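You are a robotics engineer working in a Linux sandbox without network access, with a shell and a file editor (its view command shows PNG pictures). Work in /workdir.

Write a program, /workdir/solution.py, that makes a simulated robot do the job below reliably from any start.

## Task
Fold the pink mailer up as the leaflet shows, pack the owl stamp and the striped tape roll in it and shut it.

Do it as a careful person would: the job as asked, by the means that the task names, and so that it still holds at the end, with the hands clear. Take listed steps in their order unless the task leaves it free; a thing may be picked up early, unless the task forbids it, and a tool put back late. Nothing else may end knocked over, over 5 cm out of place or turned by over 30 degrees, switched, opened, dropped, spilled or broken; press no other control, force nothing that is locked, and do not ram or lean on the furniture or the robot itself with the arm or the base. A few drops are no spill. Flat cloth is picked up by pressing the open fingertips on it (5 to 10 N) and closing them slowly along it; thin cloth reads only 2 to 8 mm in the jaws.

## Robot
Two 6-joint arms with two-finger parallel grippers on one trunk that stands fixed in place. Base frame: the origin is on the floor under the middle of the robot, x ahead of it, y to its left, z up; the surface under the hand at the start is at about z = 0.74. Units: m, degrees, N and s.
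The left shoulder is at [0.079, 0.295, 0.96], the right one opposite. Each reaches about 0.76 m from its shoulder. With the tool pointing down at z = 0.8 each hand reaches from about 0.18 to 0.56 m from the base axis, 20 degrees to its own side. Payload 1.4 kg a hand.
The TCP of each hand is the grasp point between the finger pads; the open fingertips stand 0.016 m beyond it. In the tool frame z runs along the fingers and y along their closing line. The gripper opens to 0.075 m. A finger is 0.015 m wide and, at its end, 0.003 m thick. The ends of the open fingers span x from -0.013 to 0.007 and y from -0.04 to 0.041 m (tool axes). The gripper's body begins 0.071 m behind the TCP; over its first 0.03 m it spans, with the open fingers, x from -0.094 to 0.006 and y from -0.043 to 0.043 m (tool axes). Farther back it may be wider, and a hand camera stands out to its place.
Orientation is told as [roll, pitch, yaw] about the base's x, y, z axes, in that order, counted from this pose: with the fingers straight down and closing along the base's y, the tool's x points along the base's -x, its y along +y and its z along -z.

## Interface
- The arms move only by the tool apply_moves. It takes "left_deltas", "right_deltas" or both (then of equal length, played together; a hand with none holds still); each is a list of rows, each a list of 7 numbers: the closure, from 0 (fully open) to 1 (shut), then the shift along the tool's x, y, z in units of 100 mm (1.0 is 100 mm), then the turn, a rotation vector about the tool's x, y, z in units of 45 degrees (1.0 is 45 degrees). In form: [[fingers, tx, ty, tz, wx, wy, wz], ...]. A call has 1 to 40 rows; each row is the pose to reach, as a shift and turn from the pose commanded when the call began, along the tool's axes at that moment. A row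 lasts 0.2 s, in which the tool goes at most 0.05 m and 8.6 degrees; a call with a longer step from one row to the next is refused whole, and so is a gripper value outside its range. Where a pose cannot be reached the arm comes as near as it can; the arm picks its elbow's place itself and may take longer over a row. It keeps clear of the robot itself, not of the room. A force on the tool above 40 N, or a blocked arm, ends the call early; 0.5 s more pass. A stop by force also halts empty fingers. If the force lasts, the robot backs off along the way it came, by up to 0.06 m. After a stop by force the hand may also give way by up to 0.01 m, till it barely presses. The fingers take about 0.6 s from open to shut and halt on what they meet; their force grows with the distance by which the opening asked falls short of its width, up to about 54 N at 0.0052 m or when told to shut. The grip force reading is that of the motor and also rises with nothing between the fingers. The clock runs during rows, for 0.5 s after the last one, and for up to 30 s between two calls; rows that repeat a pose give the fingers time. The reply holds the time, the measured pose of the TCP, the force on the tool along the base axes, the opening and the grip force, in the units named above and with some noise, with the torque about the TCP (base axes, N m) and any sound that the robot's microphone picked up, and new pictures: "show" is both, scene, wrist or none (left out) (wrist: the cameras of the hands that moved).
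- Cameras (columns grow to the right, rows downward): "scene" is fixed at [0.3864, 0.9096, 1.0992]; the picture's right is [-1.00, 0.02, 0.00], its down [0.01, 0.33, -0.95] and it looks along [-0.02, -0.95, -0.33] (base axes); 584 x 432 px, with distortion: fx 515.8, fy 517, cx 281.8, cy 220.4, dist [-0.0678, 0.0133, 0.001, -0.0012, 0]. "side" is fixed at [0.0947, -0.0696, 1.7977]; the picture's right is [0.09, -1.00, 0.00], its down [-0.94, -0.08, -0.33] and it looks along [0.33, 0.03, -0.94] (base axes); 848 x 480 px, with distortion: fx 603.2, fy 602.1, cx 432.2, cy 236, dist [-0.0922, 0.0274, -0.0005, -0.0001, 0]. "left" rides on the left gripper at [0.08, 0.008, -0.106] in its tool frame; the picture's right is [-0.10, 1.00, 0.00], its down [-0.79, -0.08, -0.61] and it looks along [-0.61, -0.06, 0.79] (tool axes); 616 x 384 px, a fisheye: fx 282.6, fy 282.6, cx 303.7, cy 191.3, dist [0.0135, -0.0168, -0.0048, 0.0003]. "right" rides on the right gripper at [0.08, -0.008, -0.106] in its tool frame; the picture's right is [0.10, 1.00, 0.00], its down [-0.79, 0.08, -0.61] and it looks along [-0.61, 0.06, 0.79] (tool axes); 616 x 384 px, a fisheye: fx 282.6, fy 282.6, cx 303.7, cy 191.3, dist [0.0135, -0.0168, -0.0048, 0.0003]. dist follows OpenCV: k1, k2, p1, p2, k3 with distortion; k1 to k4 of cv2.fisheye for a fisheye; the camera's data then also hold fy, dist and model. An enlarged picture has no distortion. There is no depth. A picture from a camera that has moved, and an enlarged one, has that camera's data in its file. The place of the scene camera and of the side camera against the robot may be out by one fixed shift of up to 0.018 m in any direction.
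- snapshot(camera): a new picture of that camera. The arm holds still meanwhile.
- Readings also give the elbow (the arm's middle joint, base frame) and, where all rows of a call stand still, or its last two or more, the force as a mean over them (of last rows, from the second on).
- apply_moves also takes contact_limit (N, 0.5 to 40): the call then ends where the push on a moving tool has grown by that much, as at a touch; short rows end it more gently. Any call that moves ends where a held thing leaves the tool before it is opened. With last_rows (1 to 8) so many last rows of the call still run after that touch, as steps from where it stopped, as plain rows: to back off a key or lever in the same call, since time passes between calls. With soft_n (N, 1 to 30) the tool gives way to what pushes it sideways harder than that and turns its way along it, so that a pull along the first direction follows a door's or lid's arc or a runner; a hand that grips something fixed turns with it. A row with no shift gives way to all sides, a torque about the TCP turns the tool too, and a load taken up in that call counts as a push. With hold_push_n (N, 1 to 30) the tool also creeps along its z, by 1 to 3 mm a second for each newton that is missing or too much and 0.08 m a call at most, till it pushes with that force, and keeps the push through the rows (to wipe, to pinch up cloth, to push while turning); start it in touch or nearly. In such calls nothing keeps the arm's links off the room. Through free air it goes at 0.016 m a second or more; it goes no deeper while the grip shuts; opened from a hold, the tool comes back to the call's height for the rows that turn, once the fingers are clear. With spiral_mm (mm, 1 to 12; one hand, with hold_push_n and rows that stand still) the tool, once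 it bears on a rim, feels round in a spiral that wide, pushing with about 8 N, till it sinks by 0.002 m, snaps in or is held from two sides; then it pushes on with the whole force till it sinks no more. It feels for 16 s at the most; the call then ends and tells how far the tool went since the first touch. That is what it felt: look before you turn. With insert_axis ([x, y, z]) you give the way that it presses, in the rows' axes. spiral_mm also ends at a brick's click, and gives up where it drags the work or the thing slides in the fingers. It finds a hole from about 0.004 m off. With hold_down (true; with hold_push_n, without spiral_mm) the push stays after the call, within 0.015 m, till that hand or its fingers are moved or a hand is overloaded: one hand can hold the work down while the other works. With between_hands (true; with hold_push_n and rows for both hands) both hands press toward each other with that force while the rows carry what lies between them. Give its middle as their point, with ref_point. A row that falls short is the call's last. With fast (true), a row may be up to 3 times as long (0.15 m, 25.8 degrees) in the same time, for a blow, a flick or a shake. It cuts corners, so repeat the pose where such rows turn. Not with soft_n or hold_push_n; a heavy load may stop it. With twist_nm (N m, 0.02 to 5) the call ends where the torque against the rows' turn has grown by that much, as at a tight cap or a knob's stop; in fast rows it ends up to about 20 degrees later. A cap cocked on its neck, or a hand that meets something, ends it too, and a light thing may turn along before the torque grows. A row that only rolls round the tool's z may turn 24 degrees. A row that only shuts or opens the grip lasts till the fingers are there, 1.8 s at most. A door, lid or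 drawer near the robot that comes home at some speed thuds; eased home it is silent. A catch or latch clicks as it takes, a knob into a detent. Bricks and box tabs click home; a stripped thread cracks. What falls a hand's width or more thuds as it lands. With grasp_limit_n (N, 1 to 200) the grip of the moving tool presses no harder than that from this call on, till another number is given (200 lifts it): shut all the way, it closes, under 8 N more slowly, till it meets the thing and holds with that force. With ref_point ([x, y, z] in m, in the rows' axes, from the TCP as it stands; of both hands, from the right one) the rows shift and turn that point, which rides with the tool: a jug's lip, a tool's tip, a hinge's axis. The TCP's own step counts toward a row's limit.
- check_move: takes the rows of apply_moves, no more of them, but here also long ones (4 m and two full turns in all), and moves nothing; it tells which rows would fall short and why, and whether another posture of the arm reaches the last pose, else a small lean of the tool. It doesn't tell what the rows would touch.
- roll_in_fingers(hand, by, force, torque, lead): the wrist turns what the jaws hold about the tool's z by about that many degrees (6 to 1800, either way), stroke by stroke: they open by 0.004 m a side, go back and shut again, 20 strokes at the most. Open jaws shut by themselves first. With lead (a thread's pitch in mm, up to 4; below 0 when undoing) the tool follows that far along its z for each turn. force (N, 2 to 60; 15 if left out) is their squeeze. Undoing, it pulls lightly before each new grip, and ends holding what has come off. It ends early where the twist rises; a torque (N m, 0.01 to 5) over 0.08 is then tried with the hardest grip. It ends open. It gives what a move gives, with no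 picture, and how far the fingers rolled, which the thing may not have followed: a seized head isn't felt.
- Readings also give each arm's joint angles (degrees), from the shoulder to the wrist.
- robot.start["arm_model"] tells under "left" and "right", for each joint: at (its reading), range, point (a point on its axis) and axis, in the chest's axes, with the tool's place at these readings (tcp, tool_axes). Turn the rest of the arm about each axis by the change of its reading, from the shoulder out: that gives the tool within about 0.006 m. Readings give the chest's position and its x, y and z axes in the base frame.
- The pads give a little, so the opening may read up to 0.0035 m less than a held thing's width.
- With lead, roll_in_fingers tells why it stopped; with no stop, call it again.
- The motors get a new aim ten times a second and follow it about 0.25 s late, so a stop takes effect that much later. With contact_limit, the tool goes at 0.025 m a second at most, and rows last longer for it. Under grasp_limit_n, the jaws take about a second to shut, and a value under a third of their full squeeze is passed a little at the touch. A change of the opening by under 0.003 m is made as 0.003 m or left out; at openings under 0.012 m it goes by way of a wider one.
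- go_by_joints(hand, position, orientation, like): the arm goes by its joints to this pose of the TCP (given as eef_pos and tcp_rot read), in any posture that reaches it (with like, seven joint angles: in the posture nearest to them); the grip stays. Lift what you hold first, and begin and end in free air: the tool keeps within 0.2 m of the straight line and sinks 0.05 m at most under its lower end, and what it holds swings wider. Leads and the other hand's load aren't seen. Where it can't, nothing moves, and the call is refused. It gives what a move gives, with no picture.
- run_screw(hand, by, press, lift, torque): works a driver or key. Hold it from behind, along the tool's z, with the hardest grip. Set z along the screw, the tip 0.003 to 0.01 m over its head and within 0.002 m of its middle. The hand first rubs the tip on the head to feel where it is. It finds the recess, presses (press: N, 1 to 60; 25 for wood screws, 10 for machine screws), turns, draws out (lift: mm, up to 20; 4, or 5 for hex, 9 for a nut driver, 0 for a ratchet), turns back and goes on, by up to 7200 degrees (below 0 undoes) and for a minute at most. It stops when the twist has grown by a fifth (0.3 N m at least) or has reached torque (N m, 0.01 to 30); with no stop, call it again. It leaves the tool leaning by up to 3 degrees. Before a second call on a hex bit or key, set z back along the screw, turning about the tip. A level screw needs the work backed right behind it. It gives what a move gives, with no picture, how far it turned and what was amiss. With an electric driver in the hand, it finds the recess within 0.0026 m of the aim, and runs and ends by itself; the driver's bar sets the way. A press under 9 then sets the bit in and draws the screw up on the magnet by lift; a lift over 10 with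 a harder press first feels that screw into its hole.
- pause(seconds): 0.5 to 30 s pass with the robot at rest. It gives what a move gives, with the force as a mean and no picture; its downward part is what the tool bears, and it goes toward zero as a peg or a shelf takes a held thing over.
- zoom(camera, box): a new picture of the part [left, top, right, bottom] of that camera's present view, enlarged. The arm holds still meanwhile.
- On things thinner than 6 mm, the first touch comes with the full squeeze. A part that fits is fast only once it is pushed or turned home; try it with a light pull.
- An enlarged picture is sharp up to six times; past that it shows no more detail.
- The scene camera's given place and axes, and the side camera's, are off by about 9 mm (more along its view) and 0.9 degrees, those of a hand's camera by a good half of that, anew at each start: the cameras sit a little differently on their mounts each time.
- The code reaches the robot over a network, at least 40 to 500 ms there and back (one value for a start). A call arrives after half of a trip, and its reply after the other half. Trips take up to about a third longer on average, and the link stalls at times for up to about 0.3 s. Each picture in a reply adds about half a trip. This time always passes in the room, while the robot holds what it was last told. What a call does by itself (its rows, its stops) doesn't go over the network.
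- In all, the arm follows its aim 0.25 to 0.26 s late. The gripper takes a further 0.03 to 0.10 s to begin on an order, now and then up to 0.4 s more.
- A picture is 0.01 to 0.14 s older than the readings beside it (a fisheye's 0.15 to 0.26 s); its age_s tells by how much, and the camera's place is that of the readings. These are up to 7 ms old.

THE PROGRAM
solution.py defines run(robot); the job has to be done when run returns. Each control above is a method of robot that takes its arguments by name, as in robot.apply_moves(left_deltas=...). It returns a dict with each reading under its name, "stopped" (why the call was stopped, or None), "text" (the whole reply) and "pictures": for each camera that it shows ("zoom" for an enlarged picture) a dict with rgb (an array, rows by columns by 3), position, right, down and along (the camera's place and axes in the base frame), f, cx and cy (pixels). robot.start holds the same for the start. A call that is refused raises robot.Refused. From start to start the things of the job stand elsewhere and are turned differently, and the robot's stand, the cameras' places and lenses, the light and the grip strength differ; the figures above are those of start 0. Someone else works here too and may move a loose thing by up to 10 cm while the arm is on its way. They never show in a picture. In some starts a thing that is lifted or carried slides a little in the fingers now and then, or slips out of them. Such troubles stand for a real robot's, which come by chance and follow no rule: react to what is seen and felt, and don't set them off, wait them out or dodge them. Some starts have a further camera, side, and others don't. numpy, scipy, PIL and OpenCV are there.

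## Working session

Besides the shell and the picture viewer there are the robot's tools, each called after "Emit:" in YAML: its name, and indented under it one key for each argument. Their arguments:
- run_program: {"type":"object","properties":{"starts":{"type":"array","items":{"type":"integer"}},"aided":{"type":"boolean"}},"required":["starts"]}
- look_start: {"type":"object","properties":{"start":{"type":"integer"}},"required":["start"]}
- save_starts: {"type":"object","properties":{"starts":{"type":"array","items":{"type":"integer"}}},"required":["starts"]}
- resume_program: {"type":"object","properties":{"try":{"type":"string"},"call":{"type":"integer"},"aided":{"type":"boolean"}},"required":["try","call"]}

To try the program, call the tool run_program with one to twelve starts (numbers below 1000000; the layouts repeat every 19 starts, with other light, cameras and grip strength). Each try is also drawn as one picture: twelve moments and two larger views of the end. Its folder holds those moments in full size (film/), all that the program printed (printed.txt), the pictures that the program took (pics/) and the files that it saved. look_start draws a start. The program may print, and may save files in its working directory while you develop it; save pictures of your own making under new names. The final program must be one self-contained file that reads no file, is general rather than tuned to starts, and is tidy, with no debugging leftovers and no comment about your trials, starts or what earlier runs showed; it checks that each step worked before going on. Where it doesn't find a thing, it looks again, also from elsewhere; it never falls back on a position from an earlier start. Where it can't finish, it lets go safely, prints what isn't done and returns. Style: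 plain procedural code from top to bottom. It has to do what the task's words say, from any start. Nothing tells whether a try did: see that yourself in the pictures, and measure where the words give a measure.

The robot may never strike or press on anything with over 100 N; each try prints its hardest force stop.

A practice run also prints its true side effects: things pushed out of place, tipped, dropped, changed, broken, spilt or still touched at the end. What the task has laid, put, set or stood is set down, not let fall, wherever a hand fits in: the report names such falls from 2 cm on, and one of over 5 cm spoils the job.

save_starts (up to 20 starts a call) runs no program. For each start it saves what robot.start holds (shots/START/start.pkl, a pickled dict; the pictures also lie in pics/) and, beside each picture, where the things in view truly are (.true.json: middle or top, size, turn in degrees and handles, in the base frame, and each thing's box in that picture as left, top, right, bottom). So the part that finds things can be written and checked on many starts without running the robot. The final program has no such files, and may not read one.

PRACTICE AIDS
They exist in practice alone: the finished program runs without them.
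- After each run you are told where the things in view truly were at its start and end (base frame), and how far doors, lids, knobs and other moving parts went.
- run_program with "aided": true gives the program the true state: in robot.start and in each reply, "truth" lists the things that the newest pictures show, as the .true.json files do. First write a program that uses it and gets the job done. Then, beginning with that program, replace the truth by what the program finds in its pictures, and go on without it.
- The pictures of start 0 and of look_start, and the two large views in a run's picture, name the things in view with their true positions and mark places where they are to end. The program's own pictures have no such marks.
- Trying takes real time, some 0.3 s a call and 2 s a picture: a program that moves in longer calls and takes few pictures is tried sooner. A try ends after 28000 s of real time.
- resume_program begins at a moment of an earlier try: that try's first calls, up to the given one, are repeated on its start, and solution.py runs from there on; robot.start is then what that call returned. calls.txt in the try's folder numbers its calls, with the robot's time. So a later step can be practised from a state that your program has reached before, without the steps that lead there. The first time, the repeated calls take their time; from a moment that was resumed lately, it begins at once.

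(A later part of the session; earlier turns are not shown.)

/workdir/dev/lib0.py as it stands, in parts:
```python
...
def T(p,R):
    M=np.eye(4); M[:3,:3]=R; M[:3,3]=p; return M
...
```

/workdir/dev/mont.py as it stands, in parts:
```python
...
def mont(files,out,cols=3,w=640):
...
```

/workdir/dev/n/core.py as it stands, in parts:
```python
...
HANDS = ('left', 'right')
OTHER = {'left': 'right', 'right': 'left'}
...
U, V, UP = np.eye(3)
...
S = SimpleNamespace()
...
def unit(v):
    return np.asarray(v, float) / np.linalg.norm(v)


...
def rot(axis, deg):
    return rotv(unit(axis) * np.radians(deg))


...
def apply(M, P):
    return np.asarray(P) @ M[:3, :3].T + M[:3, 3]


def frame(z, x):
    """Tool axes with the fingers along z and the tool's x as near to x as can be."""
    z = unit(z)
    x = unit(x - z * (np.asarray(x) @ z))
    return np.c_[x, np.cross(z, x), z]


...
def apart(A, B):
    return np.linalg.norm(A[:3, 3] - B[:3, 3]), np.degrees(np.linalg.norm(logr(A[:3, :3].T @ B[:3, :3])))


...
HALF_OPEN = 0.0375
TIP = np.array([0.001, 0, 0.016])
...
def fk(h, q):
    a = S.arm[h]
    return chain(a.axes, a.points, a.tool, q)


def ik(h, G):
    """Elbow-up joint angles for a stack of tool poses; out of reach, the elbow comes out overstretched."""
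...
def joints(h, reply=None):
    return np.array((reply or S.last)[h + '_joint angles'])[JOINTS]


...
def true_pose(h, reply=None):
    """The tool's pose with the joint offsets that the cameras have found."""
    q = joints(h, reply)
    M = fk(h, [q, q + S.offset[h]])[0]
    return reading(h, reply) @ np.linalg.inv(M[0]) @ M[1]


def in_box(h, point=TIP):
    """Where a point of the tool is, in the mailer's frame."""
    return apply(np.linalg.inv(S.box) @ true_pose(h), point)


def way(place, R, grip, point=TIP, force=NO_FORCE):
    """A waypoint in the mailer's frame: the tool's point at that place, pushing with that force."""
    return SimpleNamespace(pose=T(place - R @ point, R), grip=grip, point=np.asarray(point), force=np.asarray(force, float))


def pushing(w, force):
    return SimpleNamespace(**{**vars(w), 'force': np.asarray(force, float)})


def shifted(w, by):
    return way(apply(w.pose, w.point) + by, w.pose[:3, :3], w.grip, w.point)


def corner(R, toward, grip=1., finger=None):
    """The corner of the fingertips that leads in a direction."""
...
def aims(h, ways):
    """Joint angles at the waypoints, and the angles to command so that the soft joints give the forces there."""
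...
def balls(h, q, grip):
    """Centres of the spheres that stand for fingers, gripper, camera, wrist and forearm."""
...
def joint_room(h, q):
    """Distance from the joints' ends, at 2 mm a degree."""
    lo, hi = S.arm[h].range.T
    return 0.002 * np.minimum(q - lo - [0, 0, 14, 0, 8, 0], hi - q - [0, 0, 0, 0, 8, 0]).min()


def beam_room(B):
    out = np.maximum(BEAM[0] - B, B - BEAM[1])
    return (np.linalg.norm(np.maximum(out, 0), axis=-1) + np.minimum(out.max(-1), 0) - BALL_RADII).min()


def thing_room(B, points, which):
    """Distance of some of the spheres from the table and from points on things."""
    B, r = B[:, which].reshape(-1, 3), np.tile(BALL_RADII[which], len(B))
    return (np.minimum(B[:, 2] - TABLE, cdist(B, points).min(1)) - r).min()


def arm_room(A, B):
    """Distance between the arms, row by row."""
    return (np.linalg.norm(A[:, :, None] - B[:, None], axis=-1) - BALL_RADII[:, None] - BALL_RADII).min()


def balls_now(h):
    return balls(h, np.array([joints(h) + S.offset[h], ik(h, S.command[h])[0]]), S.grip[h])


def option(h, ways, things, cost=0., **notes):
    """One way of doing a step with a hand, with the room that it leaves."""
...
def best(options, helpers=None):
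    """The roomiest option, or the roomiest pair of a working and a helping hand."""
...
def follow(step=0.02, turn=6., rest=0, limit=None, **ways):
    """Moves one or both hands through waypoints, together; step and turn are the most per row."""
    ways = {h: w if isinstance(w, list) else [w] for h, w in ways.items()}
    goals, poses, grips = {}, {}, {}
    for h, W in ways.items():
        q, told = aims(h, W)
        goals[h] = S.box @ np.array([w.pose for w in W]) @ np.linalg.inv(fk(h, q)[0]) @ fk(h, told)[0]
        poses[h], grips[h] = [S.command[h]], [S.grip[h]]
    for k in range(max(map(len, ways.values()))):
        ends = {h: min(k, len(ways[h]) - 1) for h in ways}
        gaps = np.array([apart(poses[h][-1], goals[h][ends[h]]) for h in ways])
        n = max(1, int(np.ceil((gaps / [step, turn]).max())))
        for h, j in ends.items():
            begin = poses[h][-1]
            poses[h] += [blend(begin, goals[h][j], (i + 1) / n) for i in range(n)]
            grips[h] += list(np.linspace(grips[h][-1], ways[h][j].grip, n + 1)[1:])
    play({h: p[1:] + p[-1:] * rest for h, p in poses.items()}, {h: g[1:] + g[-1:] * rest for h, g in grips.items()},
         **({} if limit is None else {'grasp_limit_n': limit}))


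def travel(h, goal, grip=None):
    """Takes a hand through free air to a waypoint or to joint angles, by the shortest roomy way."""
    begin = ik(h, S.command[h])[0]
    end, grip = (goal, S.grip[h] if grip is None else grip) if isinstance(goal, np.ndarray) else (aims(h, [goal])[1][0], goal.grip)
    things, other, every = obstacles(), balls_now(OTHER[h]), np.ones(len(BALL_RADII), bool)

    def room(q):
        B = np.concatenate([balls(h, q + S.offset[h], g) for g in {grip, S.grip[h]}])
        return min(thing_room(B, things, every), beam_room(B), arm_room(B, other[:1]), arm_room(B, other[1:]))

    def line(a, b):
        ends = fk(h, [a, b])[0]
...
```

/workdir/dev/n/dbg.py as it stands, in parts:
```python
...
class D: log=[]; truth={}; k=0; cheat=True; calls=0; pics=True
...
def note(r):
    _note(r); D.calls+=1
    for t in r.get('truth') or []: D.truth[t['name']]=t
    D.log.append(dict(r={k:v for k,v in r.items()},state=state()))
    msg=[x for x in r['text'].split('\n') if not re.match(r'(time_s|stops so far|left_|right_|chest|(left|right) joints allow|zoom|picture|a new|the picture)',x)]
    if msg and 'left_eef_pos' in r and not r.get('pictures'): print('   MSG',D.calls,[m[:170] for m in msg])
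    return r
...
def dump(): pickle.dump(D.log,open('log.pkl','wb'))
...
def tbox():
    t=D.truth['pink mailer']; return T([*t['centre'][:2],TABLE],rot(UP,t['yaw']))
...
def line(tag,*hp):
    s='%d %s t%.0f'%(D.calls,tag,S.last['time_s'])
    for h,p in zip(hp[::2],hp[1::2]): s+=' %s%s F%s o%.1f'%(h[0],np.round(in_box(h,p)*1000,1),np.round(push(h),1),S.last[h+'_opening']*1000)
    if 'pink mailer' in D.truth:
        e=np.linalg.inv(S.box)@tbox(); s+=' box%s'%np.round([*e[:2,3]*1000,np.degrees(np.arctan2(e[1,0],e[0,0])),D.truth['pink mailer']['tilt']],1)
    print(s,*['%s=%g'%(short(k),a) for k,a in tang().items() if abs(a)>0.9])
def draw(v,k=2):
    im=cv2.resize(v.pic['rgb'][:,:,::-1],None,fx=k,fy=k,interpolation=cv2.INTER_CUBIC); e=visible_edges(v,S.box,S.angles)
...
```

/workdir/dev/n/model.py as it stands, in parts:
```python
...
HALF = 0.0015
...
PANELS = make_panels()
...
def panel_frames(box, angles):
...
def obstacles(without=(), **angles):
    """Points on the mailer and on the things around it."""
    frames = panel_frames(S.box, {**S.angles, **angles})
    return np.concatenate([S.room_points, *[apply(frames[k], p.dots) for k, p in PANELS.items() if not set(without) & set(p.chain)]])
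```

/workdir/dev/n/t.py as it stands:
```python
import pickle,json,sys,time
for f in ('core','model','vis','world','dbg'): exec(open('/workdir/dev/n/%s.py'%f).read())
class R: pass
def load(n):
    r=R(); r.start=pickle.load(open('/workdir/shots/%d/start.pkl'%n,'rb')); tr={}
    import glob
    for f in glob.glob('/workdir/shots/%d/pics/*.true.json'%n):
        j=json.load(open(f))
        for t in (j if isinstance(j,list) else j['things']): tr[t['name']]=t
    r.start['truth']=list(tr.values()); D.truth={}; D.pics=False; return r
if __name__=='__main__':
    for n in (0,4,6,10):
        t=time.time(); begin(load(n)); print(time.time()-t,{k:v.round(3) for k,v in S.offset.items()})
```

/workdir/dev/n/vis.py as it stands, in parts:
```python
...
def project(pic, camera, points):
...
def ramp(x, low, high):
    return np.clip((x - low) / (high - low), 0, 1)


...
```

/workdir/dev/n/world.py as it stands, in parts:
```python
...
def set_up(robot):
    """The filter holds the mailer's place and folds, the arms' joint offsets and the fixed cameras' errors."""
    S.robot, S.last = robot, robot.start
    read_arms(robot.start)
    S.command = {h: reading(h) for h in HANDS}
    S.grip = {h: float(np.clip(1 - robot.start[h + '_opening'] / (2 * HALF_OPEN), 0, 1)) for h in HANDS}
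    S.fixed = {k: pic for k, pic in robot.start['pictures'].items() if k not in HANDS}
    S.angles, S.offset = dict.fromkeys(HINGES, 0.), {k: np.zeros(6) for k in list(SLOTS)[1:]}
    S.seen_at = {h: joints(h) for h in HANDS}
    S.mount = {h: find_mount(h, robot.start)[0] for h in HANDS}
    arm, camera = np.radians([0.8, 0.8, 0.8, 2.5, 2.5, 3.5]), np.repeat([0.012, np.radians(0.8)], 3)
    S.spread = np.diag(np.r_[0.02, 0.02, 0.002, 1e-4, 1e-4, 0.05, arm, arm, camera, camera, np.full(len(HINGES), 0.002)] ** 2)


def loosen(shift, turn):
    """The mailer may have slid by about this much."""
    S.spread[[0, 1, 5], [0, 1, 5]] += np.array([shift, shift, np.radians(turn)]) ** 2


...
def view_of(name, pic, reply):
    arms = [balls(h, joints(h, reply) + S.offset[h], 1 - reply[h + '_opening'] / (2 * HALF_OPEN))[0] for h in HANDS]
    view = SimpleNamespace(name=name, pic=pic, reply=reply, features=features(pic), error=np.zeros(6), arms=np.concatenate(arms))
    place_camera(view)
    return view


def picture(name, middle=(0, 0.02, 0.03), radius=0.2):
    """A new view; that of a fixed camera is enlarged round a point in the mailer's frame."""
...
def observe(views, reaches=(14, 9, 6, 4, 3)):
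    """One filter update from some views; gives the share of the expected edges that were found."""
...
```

```bash
cd /workdir/dev/n; python3 - <<'EOF'
s=open('core.py').read()
s=s.replace("""        goals[h] = S.box @ np.array([w.pose for w in W]) @ np.linalg.inv(fk(h, q)[0]) @ fk(h, told)[0]""","""        goals[h] = S.box @ np.array([w.pose for w in W]) @ np.linalg.inv(fk(h, q)[0]) @ fk(h, told + S.trim[h])[0]""")
s=s.replace("""def travel(h, goal, grip=None):""","""def retrim(h, w, gain=1., most=3.):
    \"\"\"Takes what the joints fall short of a waypoint into the next commands; gives the miss of its point.\"\"\"
    short = aims(h, [w])[0][0] - ik(h, true_pose(h))[0]
    S.trim[h] = np.clip(S.trim[h] + gain * short, -most, most)
    return np.linalg.norm(in_box(h, w.point) - apply(w.pose, w.point))


def settle(h, w, within=0.001):
    \"\"\"Brings a hand to a waypoint in free air, against the joints' friction.\"\"\"
    for _ in range(4):
        follow(rest=1, **{h: w})
        if np.linalg.norm(in_box(h, w.point) - apply(w.pose, w.point)) < within:
            return
        retrim(h, w)


def travel(h, goal, grip=None):""")
s=s.replace("""    begin = ik(h, S.command[h])[0]
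    end, grip""","""    begin, S.trim[h] = ik(h, S.command[h])[0], np.zeros(6)
    end, grip""")
open('core.py','w').write(s)
s=open('world.py').read()
s=s.replace("""    S.seen_at = {h: joints(h) for h in HANDS}
""","""    S.seen_at, S.trim = {h: joints(h) for h in HANDS}, {h: np.zeros(6) for h in HANDS}
""")
open('world.py','w').write(s)
s=open('dbg.py').read()
s=s.replace("""    e=np.linalg.inv(S.box)@tbox()
    if apart(e,np.eye(4))[0]>0.012 or apart(e,np.eye(4))[1]>3: print('   box reset',e[:3,3]); S.box=tbox(); loosen(.005,1)
""","""    e=np.linalg.inv(getattr(S,'tb',tbox()))@tbox(); S.tb=tbox()
    if apart(e,np.eye(4))[0]>0.006 or apart(e,np.eye(4))[1]>3: print('   box moved',np.round(e[:2,3]*1000,1),round(apart(e,np.eye(4))[1],1)); S.box=S.box@e; loosen(.003,1)
""")
s=s.replace("""        e=np.linalg.inv(S.box)@tbox(); s+=' box%s'%np.round([*e[:2,3]*1000,np.degrees(np.arctan2(e[1,0],e[0,0])),D.truth['pink mailer']['tilt']],1)""",
"""        t=D.truth['pink mailer']; s+=' box %.0f,%.0f,%g,%g'%(t['centre'][0]*1000,t['centre'][1]*1000,t['yaw'],t['tilt'])""")
open('dbg.py','w').write(s)
EOF
cat > ops.py <<'EOF'


# ---------------------------------------------------------------- handling the card

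CARD = 2 * HALF
CREASE_STIFFNESS = 2.9
LEANS = range(-30, 41, 10)


def park(h):
    travel(h, np.array([-32, -5, 85, 80, 90, -85.]), 0.)


def look(*cameras, **where):
    return observe([picture(name, **where) for name in cameras if name in HANDS or name in S.fixed])


def approach(o):
    """Brings a hand to the first waypoint of an option, and has it look from there."""
    if arm_room(o.balls, balls_now(OTHER[o.hand])[:1]) < 0.02 and not S.busy[OTHER[o.hand]]:
        park(OTHER[o.hand])
    travel(o.hand, o.ways[0])
    look(o.hand)


def crease(name):
    """A flap's hinge, the way it points when unfolded, the way it rises and its axis, in the mailer's frame."""
    p = PANELS[name]
    M = panel_frames(np.eye(4), S.angles)[p.parent]
    return apply(M, p.hinge), M[:3, :3] @ p.out, M[:3, 2], M[:3, :3] @ p.axis


def kept(angle):
    """The fold that a crease keeps after it was bent this far."""
    return 0.575 * max(angle - 9, 0)


def flip(name, spots, turn=45):
    """One finger presses behind a flat flap's crease, the other grips its edge, and the hand tips the flap up."""
    hinge, out, _, axis = crease(name)
    span = PANELS[name].length + 0.005
    grip, things, options = 1 - min(1, (span + 0.006) / (2 * HALF_OPEN)), obstacles(), []
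    for h, spot, sign, lean in product(HANDS, spots, (1, -1), LEANS):
        R = rot(axis, -2.5) @ frame(rot(out, lean) @ -UP, sign * axis)
        finger = -np.sign(R[:, 1] @ out)
        tip = np.array([corner(R, -UP)[0], finger * HALF_OPEN * (1 - grip), 0.016])
        place = hinge + spot - 0.005 * out + HALF * UP
        ways = [way(place + z * UP, R, grip, tip) for z in (0.05, 0.006)]
        ways.append(way(place + 0.25 * span * out - 0.0007 * UP, R, grip, tip - 0.25 * span * finger * V, -15 * UP))
        tip = tip * [1, 0, 1] + finger * (span / 2 + 0.001) * V
        ways += [way(place - 0.001 * out, rot(axis, a) @ R, grip, tip, -12 * UP) for a in np.linspace(3, turn, 8)]
        ways.append(shifted(ways[-1], 0.04 * (UP - ways[-1].pose[:3, 2])))
        options.append(option(h, ways, things, abs(lean) * 1e-4))
    o = best(options)
    h, ways = o.hand, o.ways
    print('flip',name,h,S.room,aims(h,ways)[0][[2,-2]].round())
    approach(o)
    settle(h, ways[1]); line('over',h,ways[1].point)
    follow(0.005, rest=2, **{h: ways[2]}); line('press',h,ways[1].point)
    for w in ways[2:-1]:
        w.grip = grip + 0.25
    follow(rest=5, limit=8, **{h: ways[2]}); line('grip',h,ways[3].point)
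    for w in ways[3:-1]:
        follow(0.005, 2, **{h: w}); line('turn',h,w.point)
    look(h)
    ways[-2].grip = 0.
    follow(rest=3, **{h: pushing(ways[-2], -3 * UP)}); line('open',h,ways[3].point)
    follow(**{h: ways[-1]}); line('off',h,ways[3].point)


def holders(spots, things, force=14):
    """Ways for a hand to hold the blank down with its two open fingertips."""
    options = []
    for h, (spot, across, grip), sign, lean in product(HANDS, spots, (1, -1), LEANS):
        R = frame(rot(across, lean) @ -UP, sign * np.cross(across, UP))
        tip = corner(R, -UP) * [1, 0, 1]
        ways = [way(spot + z * UP, R, grip, tip) for z in (0.08, 0.012, CARD)]
        options.append(option(h, ways + [pushing(ways[-1], -force * UP)], things, abs(lean) * 1e-4))
    return options


def hold(o):
    approach(o)
    settle(o.hand, o.ways[1], 0.002)
    follow(0.005, rest=1, **{o.hand: o.ways[2:]}); line('hold',o.hand,o.ways[1].point)
    S.busy[o.hand] = True


def let_go(o):
    follow(0.01, **{o.hand: o.ways[-2::-1]})
    S.busy[o.hand] = False


def sweeps(name, spots, end, things):
    """Ways for the shut fingers to get under a raised flap and push it over."""
    hinge, out, up, axis = crease(name)
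    p, begin = PANELS[name], S.angles[name]
    stiffness = CREASE_STIFFNESS * np.ptp((p.outline @ p.axis[:2])[np.abs(p.outline @ p.out[:2] - p.hinge @ p.out) < 1e-4])
    options = []
    for tilt, lean, roll in product((25, 35, 45), range(-30, 31, 15), range(-90, 91, 30)):
        z = -up - np.tan(np.radians(tilt)) * out + np.tan(np.radians(lean)) * axis
        R = frame(z, -out) @ rot(UP, roll)
        lead = R.T @ rot(axis, 90 - tilt) @ up
        tip = corner(np.eye(3), lead)
        shank = np.array([0.0065 if tip[0] > 0.004 else tip[0] * 1.2, tip[1] * 2.2, 0]) - tip
        rise = R @ shank
        steep = np.degrees(np.arctan2(rise @ up, rise @ out))
        if steep > 70:
            continue
        floor = 0.002 + (R @ (tip - corner(R, -up))) @ up
        for h, spot in product(HANDS, spots):
            ways = []
            for a in np.linspace(begin, end, 2 + int((end - begin) / 6)):
                along, normal = rot(axis, a) @ out, rot(axis, a) @ up
                deep = min(0.012 + 0.006 * ramp(a, 30, 55), max(0.003, (p.length * along @ up - floor) / (unit(rise) @ up)))
                point, radius = (tip + unit(shank) * deep, p.length) if a < steep else (corner(R, normal), p.length - deep)
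                force = stiffness * np.radians(a - max(begin, kept(a))) / radius * normal
                ways.append(way(hinge + spot + radius * along - HALF * normal, R, 1., point, force))
            ways = [shifted(ways[0], 0.02 * out + 0.05 * up), shifted(ways[0], 0.015 * out + 0.002 * up), *ways]
            options.append(option(h, ways, things, steep * 2e-4 + abs(lean) * 1e-4))
    return options


def sweep(name, spots, end, holds):
    things = obstacles([name])
    o, helper = best(sweeps(name, spots, end, things), holders(holds, obstacles()))
    h, ways = o.hand, o.ways
    print('sweep',name,h,S.room,aims(h,ways)[0][[2,-1]].round(),ways[0].pose[:3,2].round(2),ways[0].pose[:3,0].round(2))
    hold(helper)
    approach(o)
    settle(h, ways[1], 0.0015); line('ready',h,ways[1].point)
    for i in range(2, len(ways), 2):
        part = ways[i:i + 2]
        follow(0.005, **{h: part})
        miss = retrim(h, part[-1], 0.7, 8); line('sweep %s miss %.1f'%(np.round(apply(part[-1].pose,part[-1].point)*1000,1),miss*1000),h,part[-1].point,helper.hand,helper.ways[1].point)
    look(h, 'scene')
    return o, helper


def unsweep(o, helper):
    h, ways = o.hand, o.ways
    S.trim[h] *= 0
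    follow(0.01, **{h: shifted(ways[-1], -0.09 * ways[-1].pose[:3, 2])}); line('back',h,TIP)
    let_go(helper)
EOF
sed -i 's/    S.seen_at, S.trim = /    S.busy = dict.fromkeys(HANDS, False)\n    S.seen_at, S.trim = /' world.py
cat > e1.py <<'EOF'


def job():
    for h in HANDS: park(h)
    look('left','right','scene','side')
    flip('front wall',[k*0.045*U for k in (-1,1)])
    look('scene','side')
    W=[k*0.03*U for k in (-1,1)]
    unsweep(*sweep('front wall',W,95,[(u*U-0.025*V,U,0.) for u in (-.04,0,.04)]))
    look('scene','side')
    o,hp=sweep('front wall',W,160,[(u*U+0.03*V,U,0.) for u in (-.04,0,.04)])
    unsweep(o,hp); look('scene','side')
    note(S.robot.pause(seconds=20)); line('wait')


def run(robot):
    begin(robot)
    try: job()
    except Trouble as e: print('TROUBLE',e)
    finally: dump()
EOF
cat > mk.sh <<'EOF'
#!/bin/bash
cd /workdir/dev/n; cat core.py model.py vis.py world.py ops.py dbg.py "$@" > /workdir/solution.py; python3 -m py_compile /workdir/solution.py
EOF
chmod +x mk.sh
cat > fake.py <<'EOF'
# dry run of solution.py against a perfect kinematic robot: checks planning only
import sys,pickle,json,glob,time
import numpy as np
src=open('/workdir/solution.py').read(); G={}; exec(src,G); S=G['S']; D=G['D']
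from scipy.spatial.transform import Rotation as Rot
class Refused(Exception): pass
class Fake:
    Refused=Refused
    def __init__(s,n):
        s.start=pickle.load(open('/workdir/shots/%d/start.pkl'%n,'rb')); tr={}
        for f in glob.glob('/workdir/shots/%d/pics/*.true.json'%n):
            for t in json.load(open(f))['things']: tr[t['name']]=t
        s.start['truth']=list(tr.values()); s.r={k:v for k,v in s.start.items() if k not in('pictures','truth')}; s.r['text']=''; s.r['stopped']=None
        s.rows=0; s.calls=0
    def apply_moves(s,**k):
        s.r=dict(s.r); n=0
        for h in G['HANDS']:
            if h+'_deltas' in k:
                R=np.array(k[h+'_deltas']); n=len(R); assert n<=40 and R[:,0].min()>=0 and R[:,0].max()<=1,R[:,0]
                M=[np.eye(4)]+[G['T'](r[1:4]/10,G['rotv'](np.radians(r[4:]*45))) for r in R]
                for a,b in zip(M,M[1:]):
                    d=G['apart'](a,b); assert d[0]<=0.05 and d[1]<=8.6,d
                P=S.command[h]@M[-1]; q=G['ik'](h,P)[0]
                s.r[h+'_eef_pos']=P[:3,3]; s.r[h+'_tcp_rot']=Rot.from_matrix(P[:3,:3]*[-1,1,-1]).as_euler('xyz',degrees=True)
                s.r[h+'_joint angles']=np.insert(q,2,0); s.r[h+'_opening']=0.075*(1-R[-1,0])
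        s.r['time_s']+=0.2*n+0.6; return s.r
    def pause(s,seconds): return s.r
def setup(n):
    r=Fake(n); D.truth={}; D.pics=False; G['observe']=lambda *a,**k:1.; G['picture']=lambda *a,**k:None; G['dump']=lambda:None
    G['line']=lambda *a:None; G['retrim']=lambda *a:0.; G['scan']=lambda *a:None
    return r
EOF
cat > t3.py <<'EOF'
exec(open('fake.py').read())
r=setup(int(sys.argv[1])); f0=G['flip']; s0=G['sweep']
def flip(name,*a,**k): t=time.time(); f0(name,*a,**k); S.angles[name]=18; print('  cpu',time.time()-t,S.last['time_s'])
def sweep(name,sp,end,*a,**k): t=time.time(); x=s0(name,sp,end,*a,**k); S.angles[name]=G['kept'](end); print('  cpu',time.time()-t,S.last['time_s']); return x
G.update(flip=flip,sweep=sweep); G['run'](r)
for h in G['HANDS']: print(G['fk'](h,[-32, -5, 85, 80, 90, -85.])[0].round(2))
EOF
./mk.sh e1.py; python3 t3.py 4
```

```text
   MSG 1 ['']
   MSG 2 ['']
flip front wall left 0.027341700297882125 [[46 14 148 -1 81 -32]
 [25 43 107 54 49 -55]]
   MSG 3 ['']
   MSG 4 ['']
   MSG 5 ['']
   MSG 6 ['']
   MSG 7 ['']
   MSG 8 ['']
   MSG 9 ['']
   MSG 10 ['']
   MSG 11 ['']
   MSG 12 ['']
   MSG 13 ['']
   MSG 14 ['']
   MSG 15 ['']
   MSG 16 ['']
  cpu 0.16042661666870117 30.799999999999997
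TROUBLE no room for the hands
[[[-0.6 0.75 0.29 0.3]
  [0.8 0.57 0.18 0.5]
  [-0.03 0.34 -0.94 1.1]
  [0 0 0 1]]]
[[[-0.6 -0.75 0.29 0.3]
  [-0.8 0.57 -0.18 -0.5]
  [-0.03 -0.34 -0.94 1.1]
  [0 0 0 1]]]
```

```bash
cd /workdir/dev/n; sed -i "s/if msg and 'left_eef_pos'/if any(msg) and 'left_eef_pos'/" dbg.py; ./mk.sh e1.py; cat > t4.py <<'EOF'
exec(open('fake.py').read())
r=setup(int(sys.argv[1])); G['begin'](r); globals().update(G)
S.angles['front wall']=18; name='front wall'
t=time.time(); A=sweeps(name,[k*U for k in (-.06,-.03,.03,.06)],95,obstacles([name])); print(time.time()-t)
B=holders([(u*U-0.025*V,U,0.) for u in (-.04,0,.04)],obstacles())
for n,X in (('sweep',A),('hold',B)):
    for h in HANDS: print(n,h,sum(o.hand==h for o in X),np.sort([o.room for o in X if o.hand==h])[::-1][:60:4].round(3))
res=[]
for a in A:
    for b in B:
        if a.hand!=b.hand and a.room>0 and b.room>0: res.append((min(arm_room(a.balls,b.balls[-1:]),1),arm_room(a.told,b.told[-1:]),a.room,b.room,a.hand,a.ways[-1].pose[:3,[0,2,3]].T.round(2).tolist(),b.ways[-1].pose[:3,[0,2,3]].T.round(2).tolist()))
for x in sorted(res,key=lambda x:-min(x[:4]))[:8]: print(np.round(x[:4],3),*x[4:])
EOF
python3 t4.py 4
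```

```text
1.6483416557312012
sweep left 316 [-0.01 -0.013 -0.014 -0.017 -0.019 -0.021 -0.022 -0.023 -0.025 -0.028 -0.032 -0.035 -0.038 -0.038 -0.039]
sweep right 316 [-0.011 -0.02 -0.031 -0.036 -0.039 -0.04 -0.041 -0.042 -0.042 -0.043 -0.044 -0.045 -0.046 -0.046 -0.047]
hold left 48 [0.04 0.035 0.03 0.02 0.004 -0.006 -0.01 -0.015 -0.023 -0.032 -0.042 -0.052]
hold right 48 [0.038 0.004 -0.005 -0.007 -0.014 -0.016 -0.023 -0.04 -0.052 -0.092 -0.107 -0.157]
```

```bash
cd /workdir/dev/n; cat >> dbg.py <<'EOF'
def why(o,things):
    h=o.hand; q,told=aims(h,o.ways); g=[w.grip for w in o.ways]; B=balls(h,q,g); Bt=balls(h,told,g)
    return np.round([joint_room(h,q),joint_room(h,told),0.004*(17-np.abs(told+S.offset[h]-q).max()),beam_room(B),beam_room(Bt),thing_room(B,things,~IS_TIP)+0.01],3)
EOF
./mk.sh e1.py; cat > t4.py <<'EOF'
exec(open('fake.py').read())
r=setup(int(sys.argv[1])); G['begin'](r); globals().update(G)
S.angles['front wall']=18; name='front wall'; th=obstacles([name])
A=sweeps(name,[k*U for k in (-.06,-.03,.03,.06)],95,th)
for h in HANDS:
    for o in sorted([o for o in A if o.hand==h],key=lambda o:-o.room)[:40:4]:
        q,told=aims(h,o.ways); print(h,why(o,th),q[1].round(),q[-1].round(),told[-1].round(),o.ways[-1].pose[:3,[0,2]].T.round(2).tolist(),o.ways[-1].force.round(1))
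print(S.arm['left'].range)
EOF
python3 t4.py 4
```

```text
left [-0.01 -0.009 0.045 -0.062 -0.062 0.011] [107 35 166 -8 135 -21] [72 20 180 -41 132 -69] [71 19 180 -41 136 -70] [[-0.64, 0.62, 0.45], [0.19, 0.69, -0.69]] [0 8.7 -0.8]
left [-0.013 -0.011 0.046 -0.062 -0.061 0.001] [95 38 143 14 133 -98] [76 25 152 -0 135 -124] [74 25 152 -0 139 -124] [[0.5, 0.61, 0.61], [0.0, 0.71, -0.71]] [0 8.7 -0.8]
left [-0.014 -0.013 0.046 -0.062 -0.062 0.001] [97 37 149 11 132 -95] [75 23 159 -5 135 -125] [74 23 159 -6 139 -124] [[0.5, 0.61, 0.61], [0.0, 0.71, -0.71]] [0 8.7 -0.8]
left [-0.017 -0.016 0.045 -0.044 -0.044 0.035] [89 18 179 -38 135 13] [55 -4 181 -40 117 -23] [54 -4 180 -43 122 -25] [[-0.87, 0.0, -0.5], [0.38, 0.65, -0.65]] [0 8.7 -0.8]
left [-0.019 -0.018 0.046 -0.062 -0.062 -0.004] [114 41 167 -9 133 -41] [73 35 184 -60 132 -98] [72 35 184 -60 136 -98] [[-0.18, 0.72, 0.67], [0.19, 0.69, -0.69]] [0 8.7 -0.8]
left [-0.021 -0.019 0.042 -0.061 -0.062 0.029] [86 41 123 49 118 -113] [71 33 124 48 125 -128] [70 33 124 47 131 -128] [[0.66, 0.74, 0.14], [-0.43, 0.52, -0.74]] [0 8.7 -0.8]
left [-0.022 -0.02 0.045 -0.062 -0.062 -0.01] [100 44 167 -41 138 -92] [71 42 178 -76 126 -129] [69 42 177 -76 131 -128] [[0.15, 0.65, 0.74], [0.38, 0.65, -0.65]] [0 8.7 -0.8]
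left [-0.023 -0.021 0.042 -0.061 -0.062 0.029] [87 38 131 45 117 -112] [70 29 132 44 125 -130] [69 28 132 42 131 -129] [[0.66, 0.74, 0.14], [-0.43, 0.52, -0.74]] [0 8.7 -0.8]
left [-0.025 -0.023 0.042 -0.061 -0.061 0.025] [89 31 143 27 121 -108] [70 19 146 23 126 -130] [69 19 146 22 132 -130] [[0.61, 0.72, 0.34], [-0.21, 0.56, -0.8]] [0 8.7 -0.8]
left [-0.028 -0.026 0.043 -0.062 -0.062 0.018] [92 28 154 8 124 -105] [69 13 159 1 124 -132] [68 13 159 -0 130 -131] [[0.5, 0.71, 0.5], [0.0, 0.57, -0.82]] [0 8.7 -0.8]
right [-0.01 -0.011 0.044 -0.062 -0.062 0.004] [90 87 31 83 136 -13] [82 86 23 84 138 -24] [80 86 22 81 143 -26] [[0.87, 0.0, 0.5], [0.38, 0.65, -0.65]] [0 8.7 -0.8]
right [-0.02 -0.02 0.043 -0.062 -0.062 0.002] [90 84 34 85 126 -42] [82 94 6 98 129 -51] [80 94 6 95 134 -53] [[0.62, 0.43, 0.66], [0.43, 0.52, -0.74]] [0 8.7 -0.8]
right [0.09 0.09 0.044 -0.031 -0.031 0.039] [81 33 130 -21 110 -18] [70 31 121 -12 103 -27] [68 30 120 -17 109 -29] [[0.87, 0.0, -0.5], [-0.43, 0.52, -0.74]] [0 8.7 -0.8]
right [0.094 0.094 0.046 -0.036 -0.035 0.035] [86 40 122 -21 123 -15] [76 37 115 -16 116 -24] [74 37 115 -19 121 -25] [[0.87, 0.0, -0.5], [-0.38, 0.65, -0.65]] [0 8.7 -0.8]
right [0.001 0.001 0.043 -0.039 -0.039 0.028] [85 36 127 -3 109 -107] [74 32 120 4 105 -117] [71 32 119 -1 111 -117] [[0.11, 0.91, 0.4], [-0.24, 0.41, -0.88]] [0 8.7 -0.8]
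right [0.108 0.108 0.045 -0.04 -0.04 0.04] [86 39 121 -17 113 -44] [75 36 116 -11 106 -53] [73 36 115 -15 112 -55] [[0.88, 0.43, -0.21], [-0.43, 0.52, -0.74]] [0 8.7 -0.8]
right [0.006 0.006 0.042 -0.04 -0.041 0.029] [88 46 102 26 114 -105] [78 44 96 30 113 -115] [76 44 95 26 119 -115] [[0.0, 0.91, 0.42], [0.0, 0.42, -0.91]] [0 8.7 -0.8]
right [0.1 0.094 0.043 -0.042 -0.04 0.041] [87 52 88 17 120 -15] [79 52 78 23 116 -24] [76 52 77 19 122 -25] [[0.97, 0.0, -0.26], [-0.21, 0.56, -0.8]] [0 8.7 -0.8]
right [-0.042 -0.04 0.042 -0.062 -0.06 0.029] [92 81 36 88 126 -130] [84 90 10 100 128 -139] [81 89 9 97 134 -138] [[-0.66, 0.74, 0.14], [0.43, 0.52, -0.74]] [0 8.7 -0.8]
right [-0.043 -0.043 0.044 -0.062 -0.062 0.016] [92 99 3 103 125 -99] [85 98 -5 107 128 -108] [82 98 -5 104 133 -107] [[-0.26, 0.86, 0.45], [0.43, 0.52, -0.74]] [0 8.7 -0.8]
[[-148 173]
 [-88 118]
 [2 175]
 [-88 88]
 [2 178]
 [-118 118]]
```

```bash
cd /workdir/dev/n; cat > t5.py <<'EOF'
exec(open('t.py').read().split("if __name__")[0])
sys.path.append('..'); from mont import mont
ims=[]
for n in (4,6,10):
    r=load(n); begin(r); print(r.start['chest position'],S.arm['left'].points[:2])
    for k in ('scene','side'):
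        v=view_of(k,r.start['pictures'][k],r.start); im=np.clip(cv2.resize(v.pic['rgb'][:,:,::-1],None,fx=2,fy=2).astype(float)*1.6,0,255).astype(np.uint8)
        C=np.array(list(product(*BEAM.T)))
        for a in C:
            for b in C:
                if (a!=b).sum()==1:
                    q=(project(v.pic,v.camera,np.linspace(a,b,30))+.5)*2; cv2.polylines(im,[q.round().astype(np.int32)],False,(0,255,0),1)
        ims.append(im)
mont(ims,'/workdir/m.png',2,900)
EOF
python3 t5.py
```

```text
0 see scene,side 0.90  t0 box 310,173,-79,0
0 see right,left 0.91  t0 box 310,173,-79,0
[-0.0001, -0.0002, 0.9599] [[0.0599 0.2998 0.919]
 [0.0798542 0.299797 0.9599]]
   box moved [76.8 96.1] 26.0
0 see scene,side 0.07  t0 box 419,116,-105,0
0 see right,left 0.07  t0 box 419,116,-105,0
[0.0, 0.0001, 0.9601] [[0.06 0.3001 0.9192]
 [0.0800002 0.300051 0.9601]]
   box moved [-13.2 -78.1] 76.0
0 see scene,side 0.04  t0 box 347,149,-29,0
0 see right,left 0.07  t0 box 347,149,-29,0
[-0.0001, -0.0001, 0.9601] [[0.0599 0.2999 0.9192]
 [0.0798905 0.299926 0.9601]]
```

View /workdir/m.png

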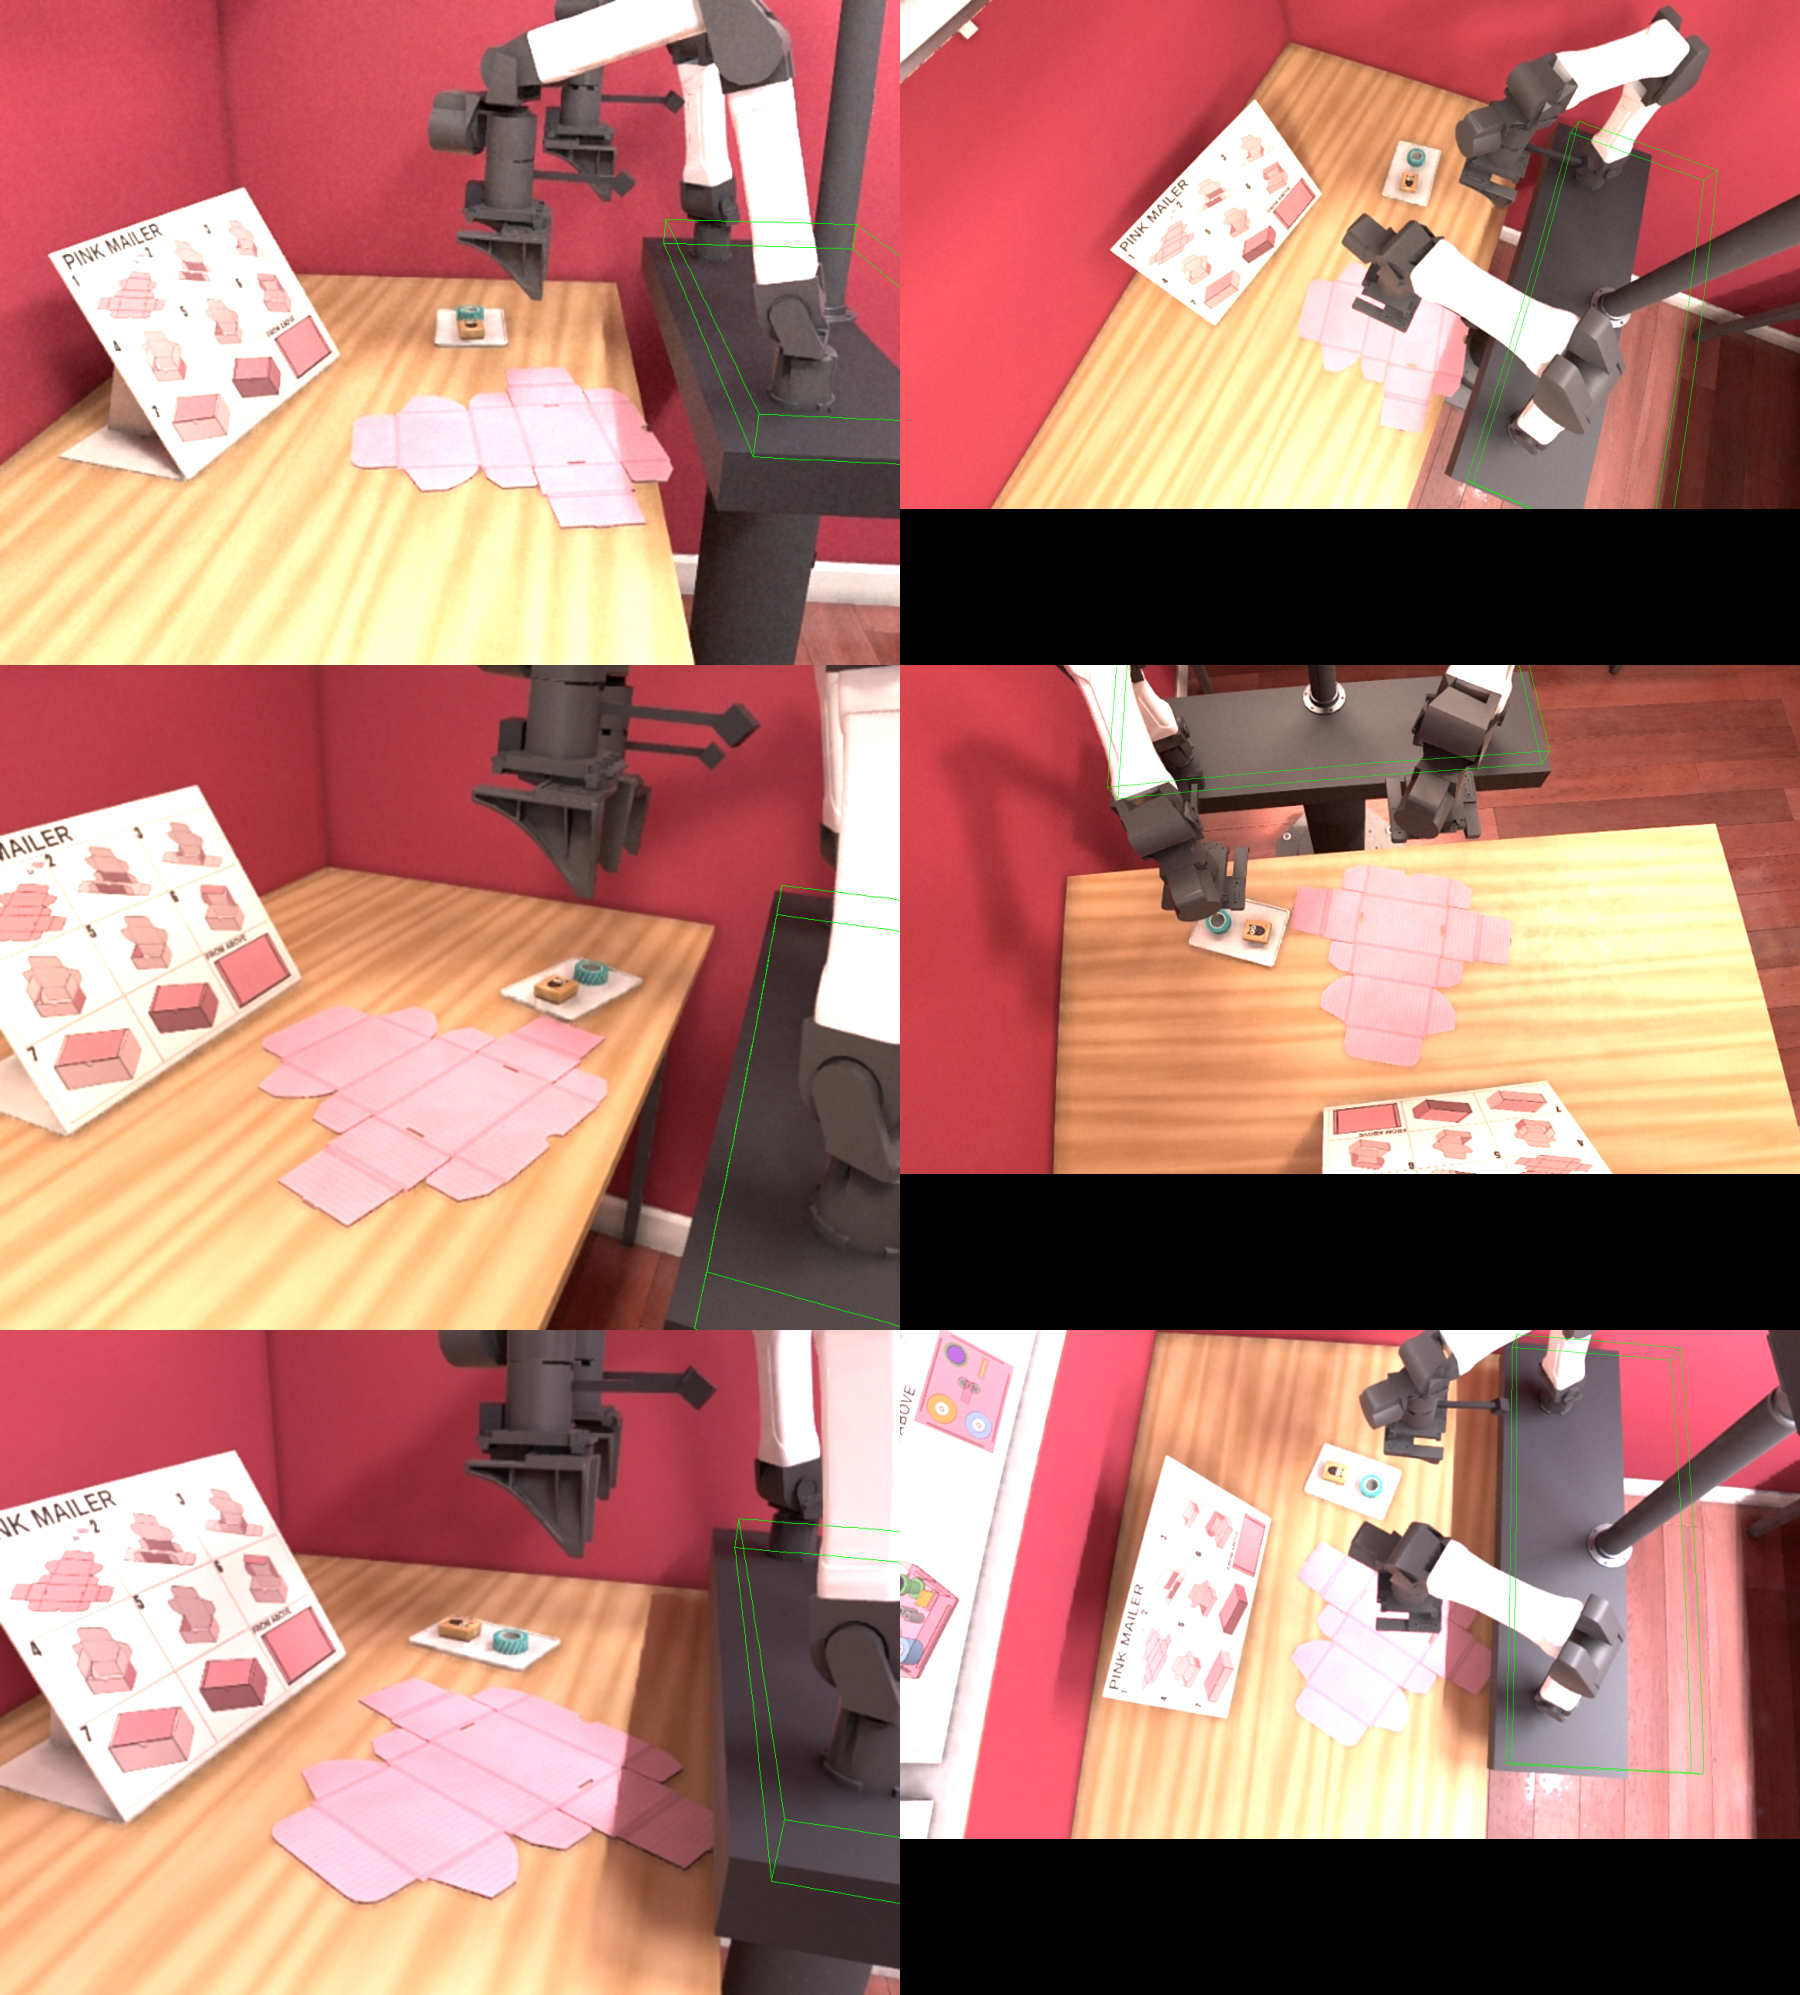

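```bash
cd /workdir/dev/n; cat > t5.py <<'EOF'
exec(open('t.py').read().split("if __name__")[0])
sys.path.append('..'); from mont import mont
ims=[]; BEAM=np.array(eval(sys.argv[1]))
for n in (4,6,10):
    r=load(n); vars(S).pop('tb',0); begin(r)
    for k in ('scene','side'):
        v=view_of(k,r.start['pictures'][k],r.start); im=np.clip(cv2.resize(v.pic['rgb'][:,:,::-1],None,fx=2,fy=2).astype(float)*1.6,0,255).astype(np.uint8)
        C=np.array(list(product(*BEAM.T)))
        for a in C:
            for b in C:
                if (a!=b).sum()==1:
                    q=(project(v.pic,v.camera,np.linspace(a,b,30))+.5)*2; cv2.polylines(im,[q.round().astype(np.int32)],False,(0,255,0),1)
        ims.append(im)
mont(ims,'/workdir/m.png',2,700)
EOF
python3 t5.py "[[-0.1,-0.42,0.80],[0.16,0.42,0.86]]"
```

```text
0 see scene,side 0.90  t0 box 310,173,-79,0
0 see right,left 0.91  t0 box 310,173,-79,0
0 see scene,side 0.99  t0 box 419,116,-105,0
0 see right,left 0.92  t0 box 419,116,-105,0
0 see scene,side 0.94  t0 box 347,149,-29,0
0 see right,left 0.88  t0 box 347,149,-29,0
```

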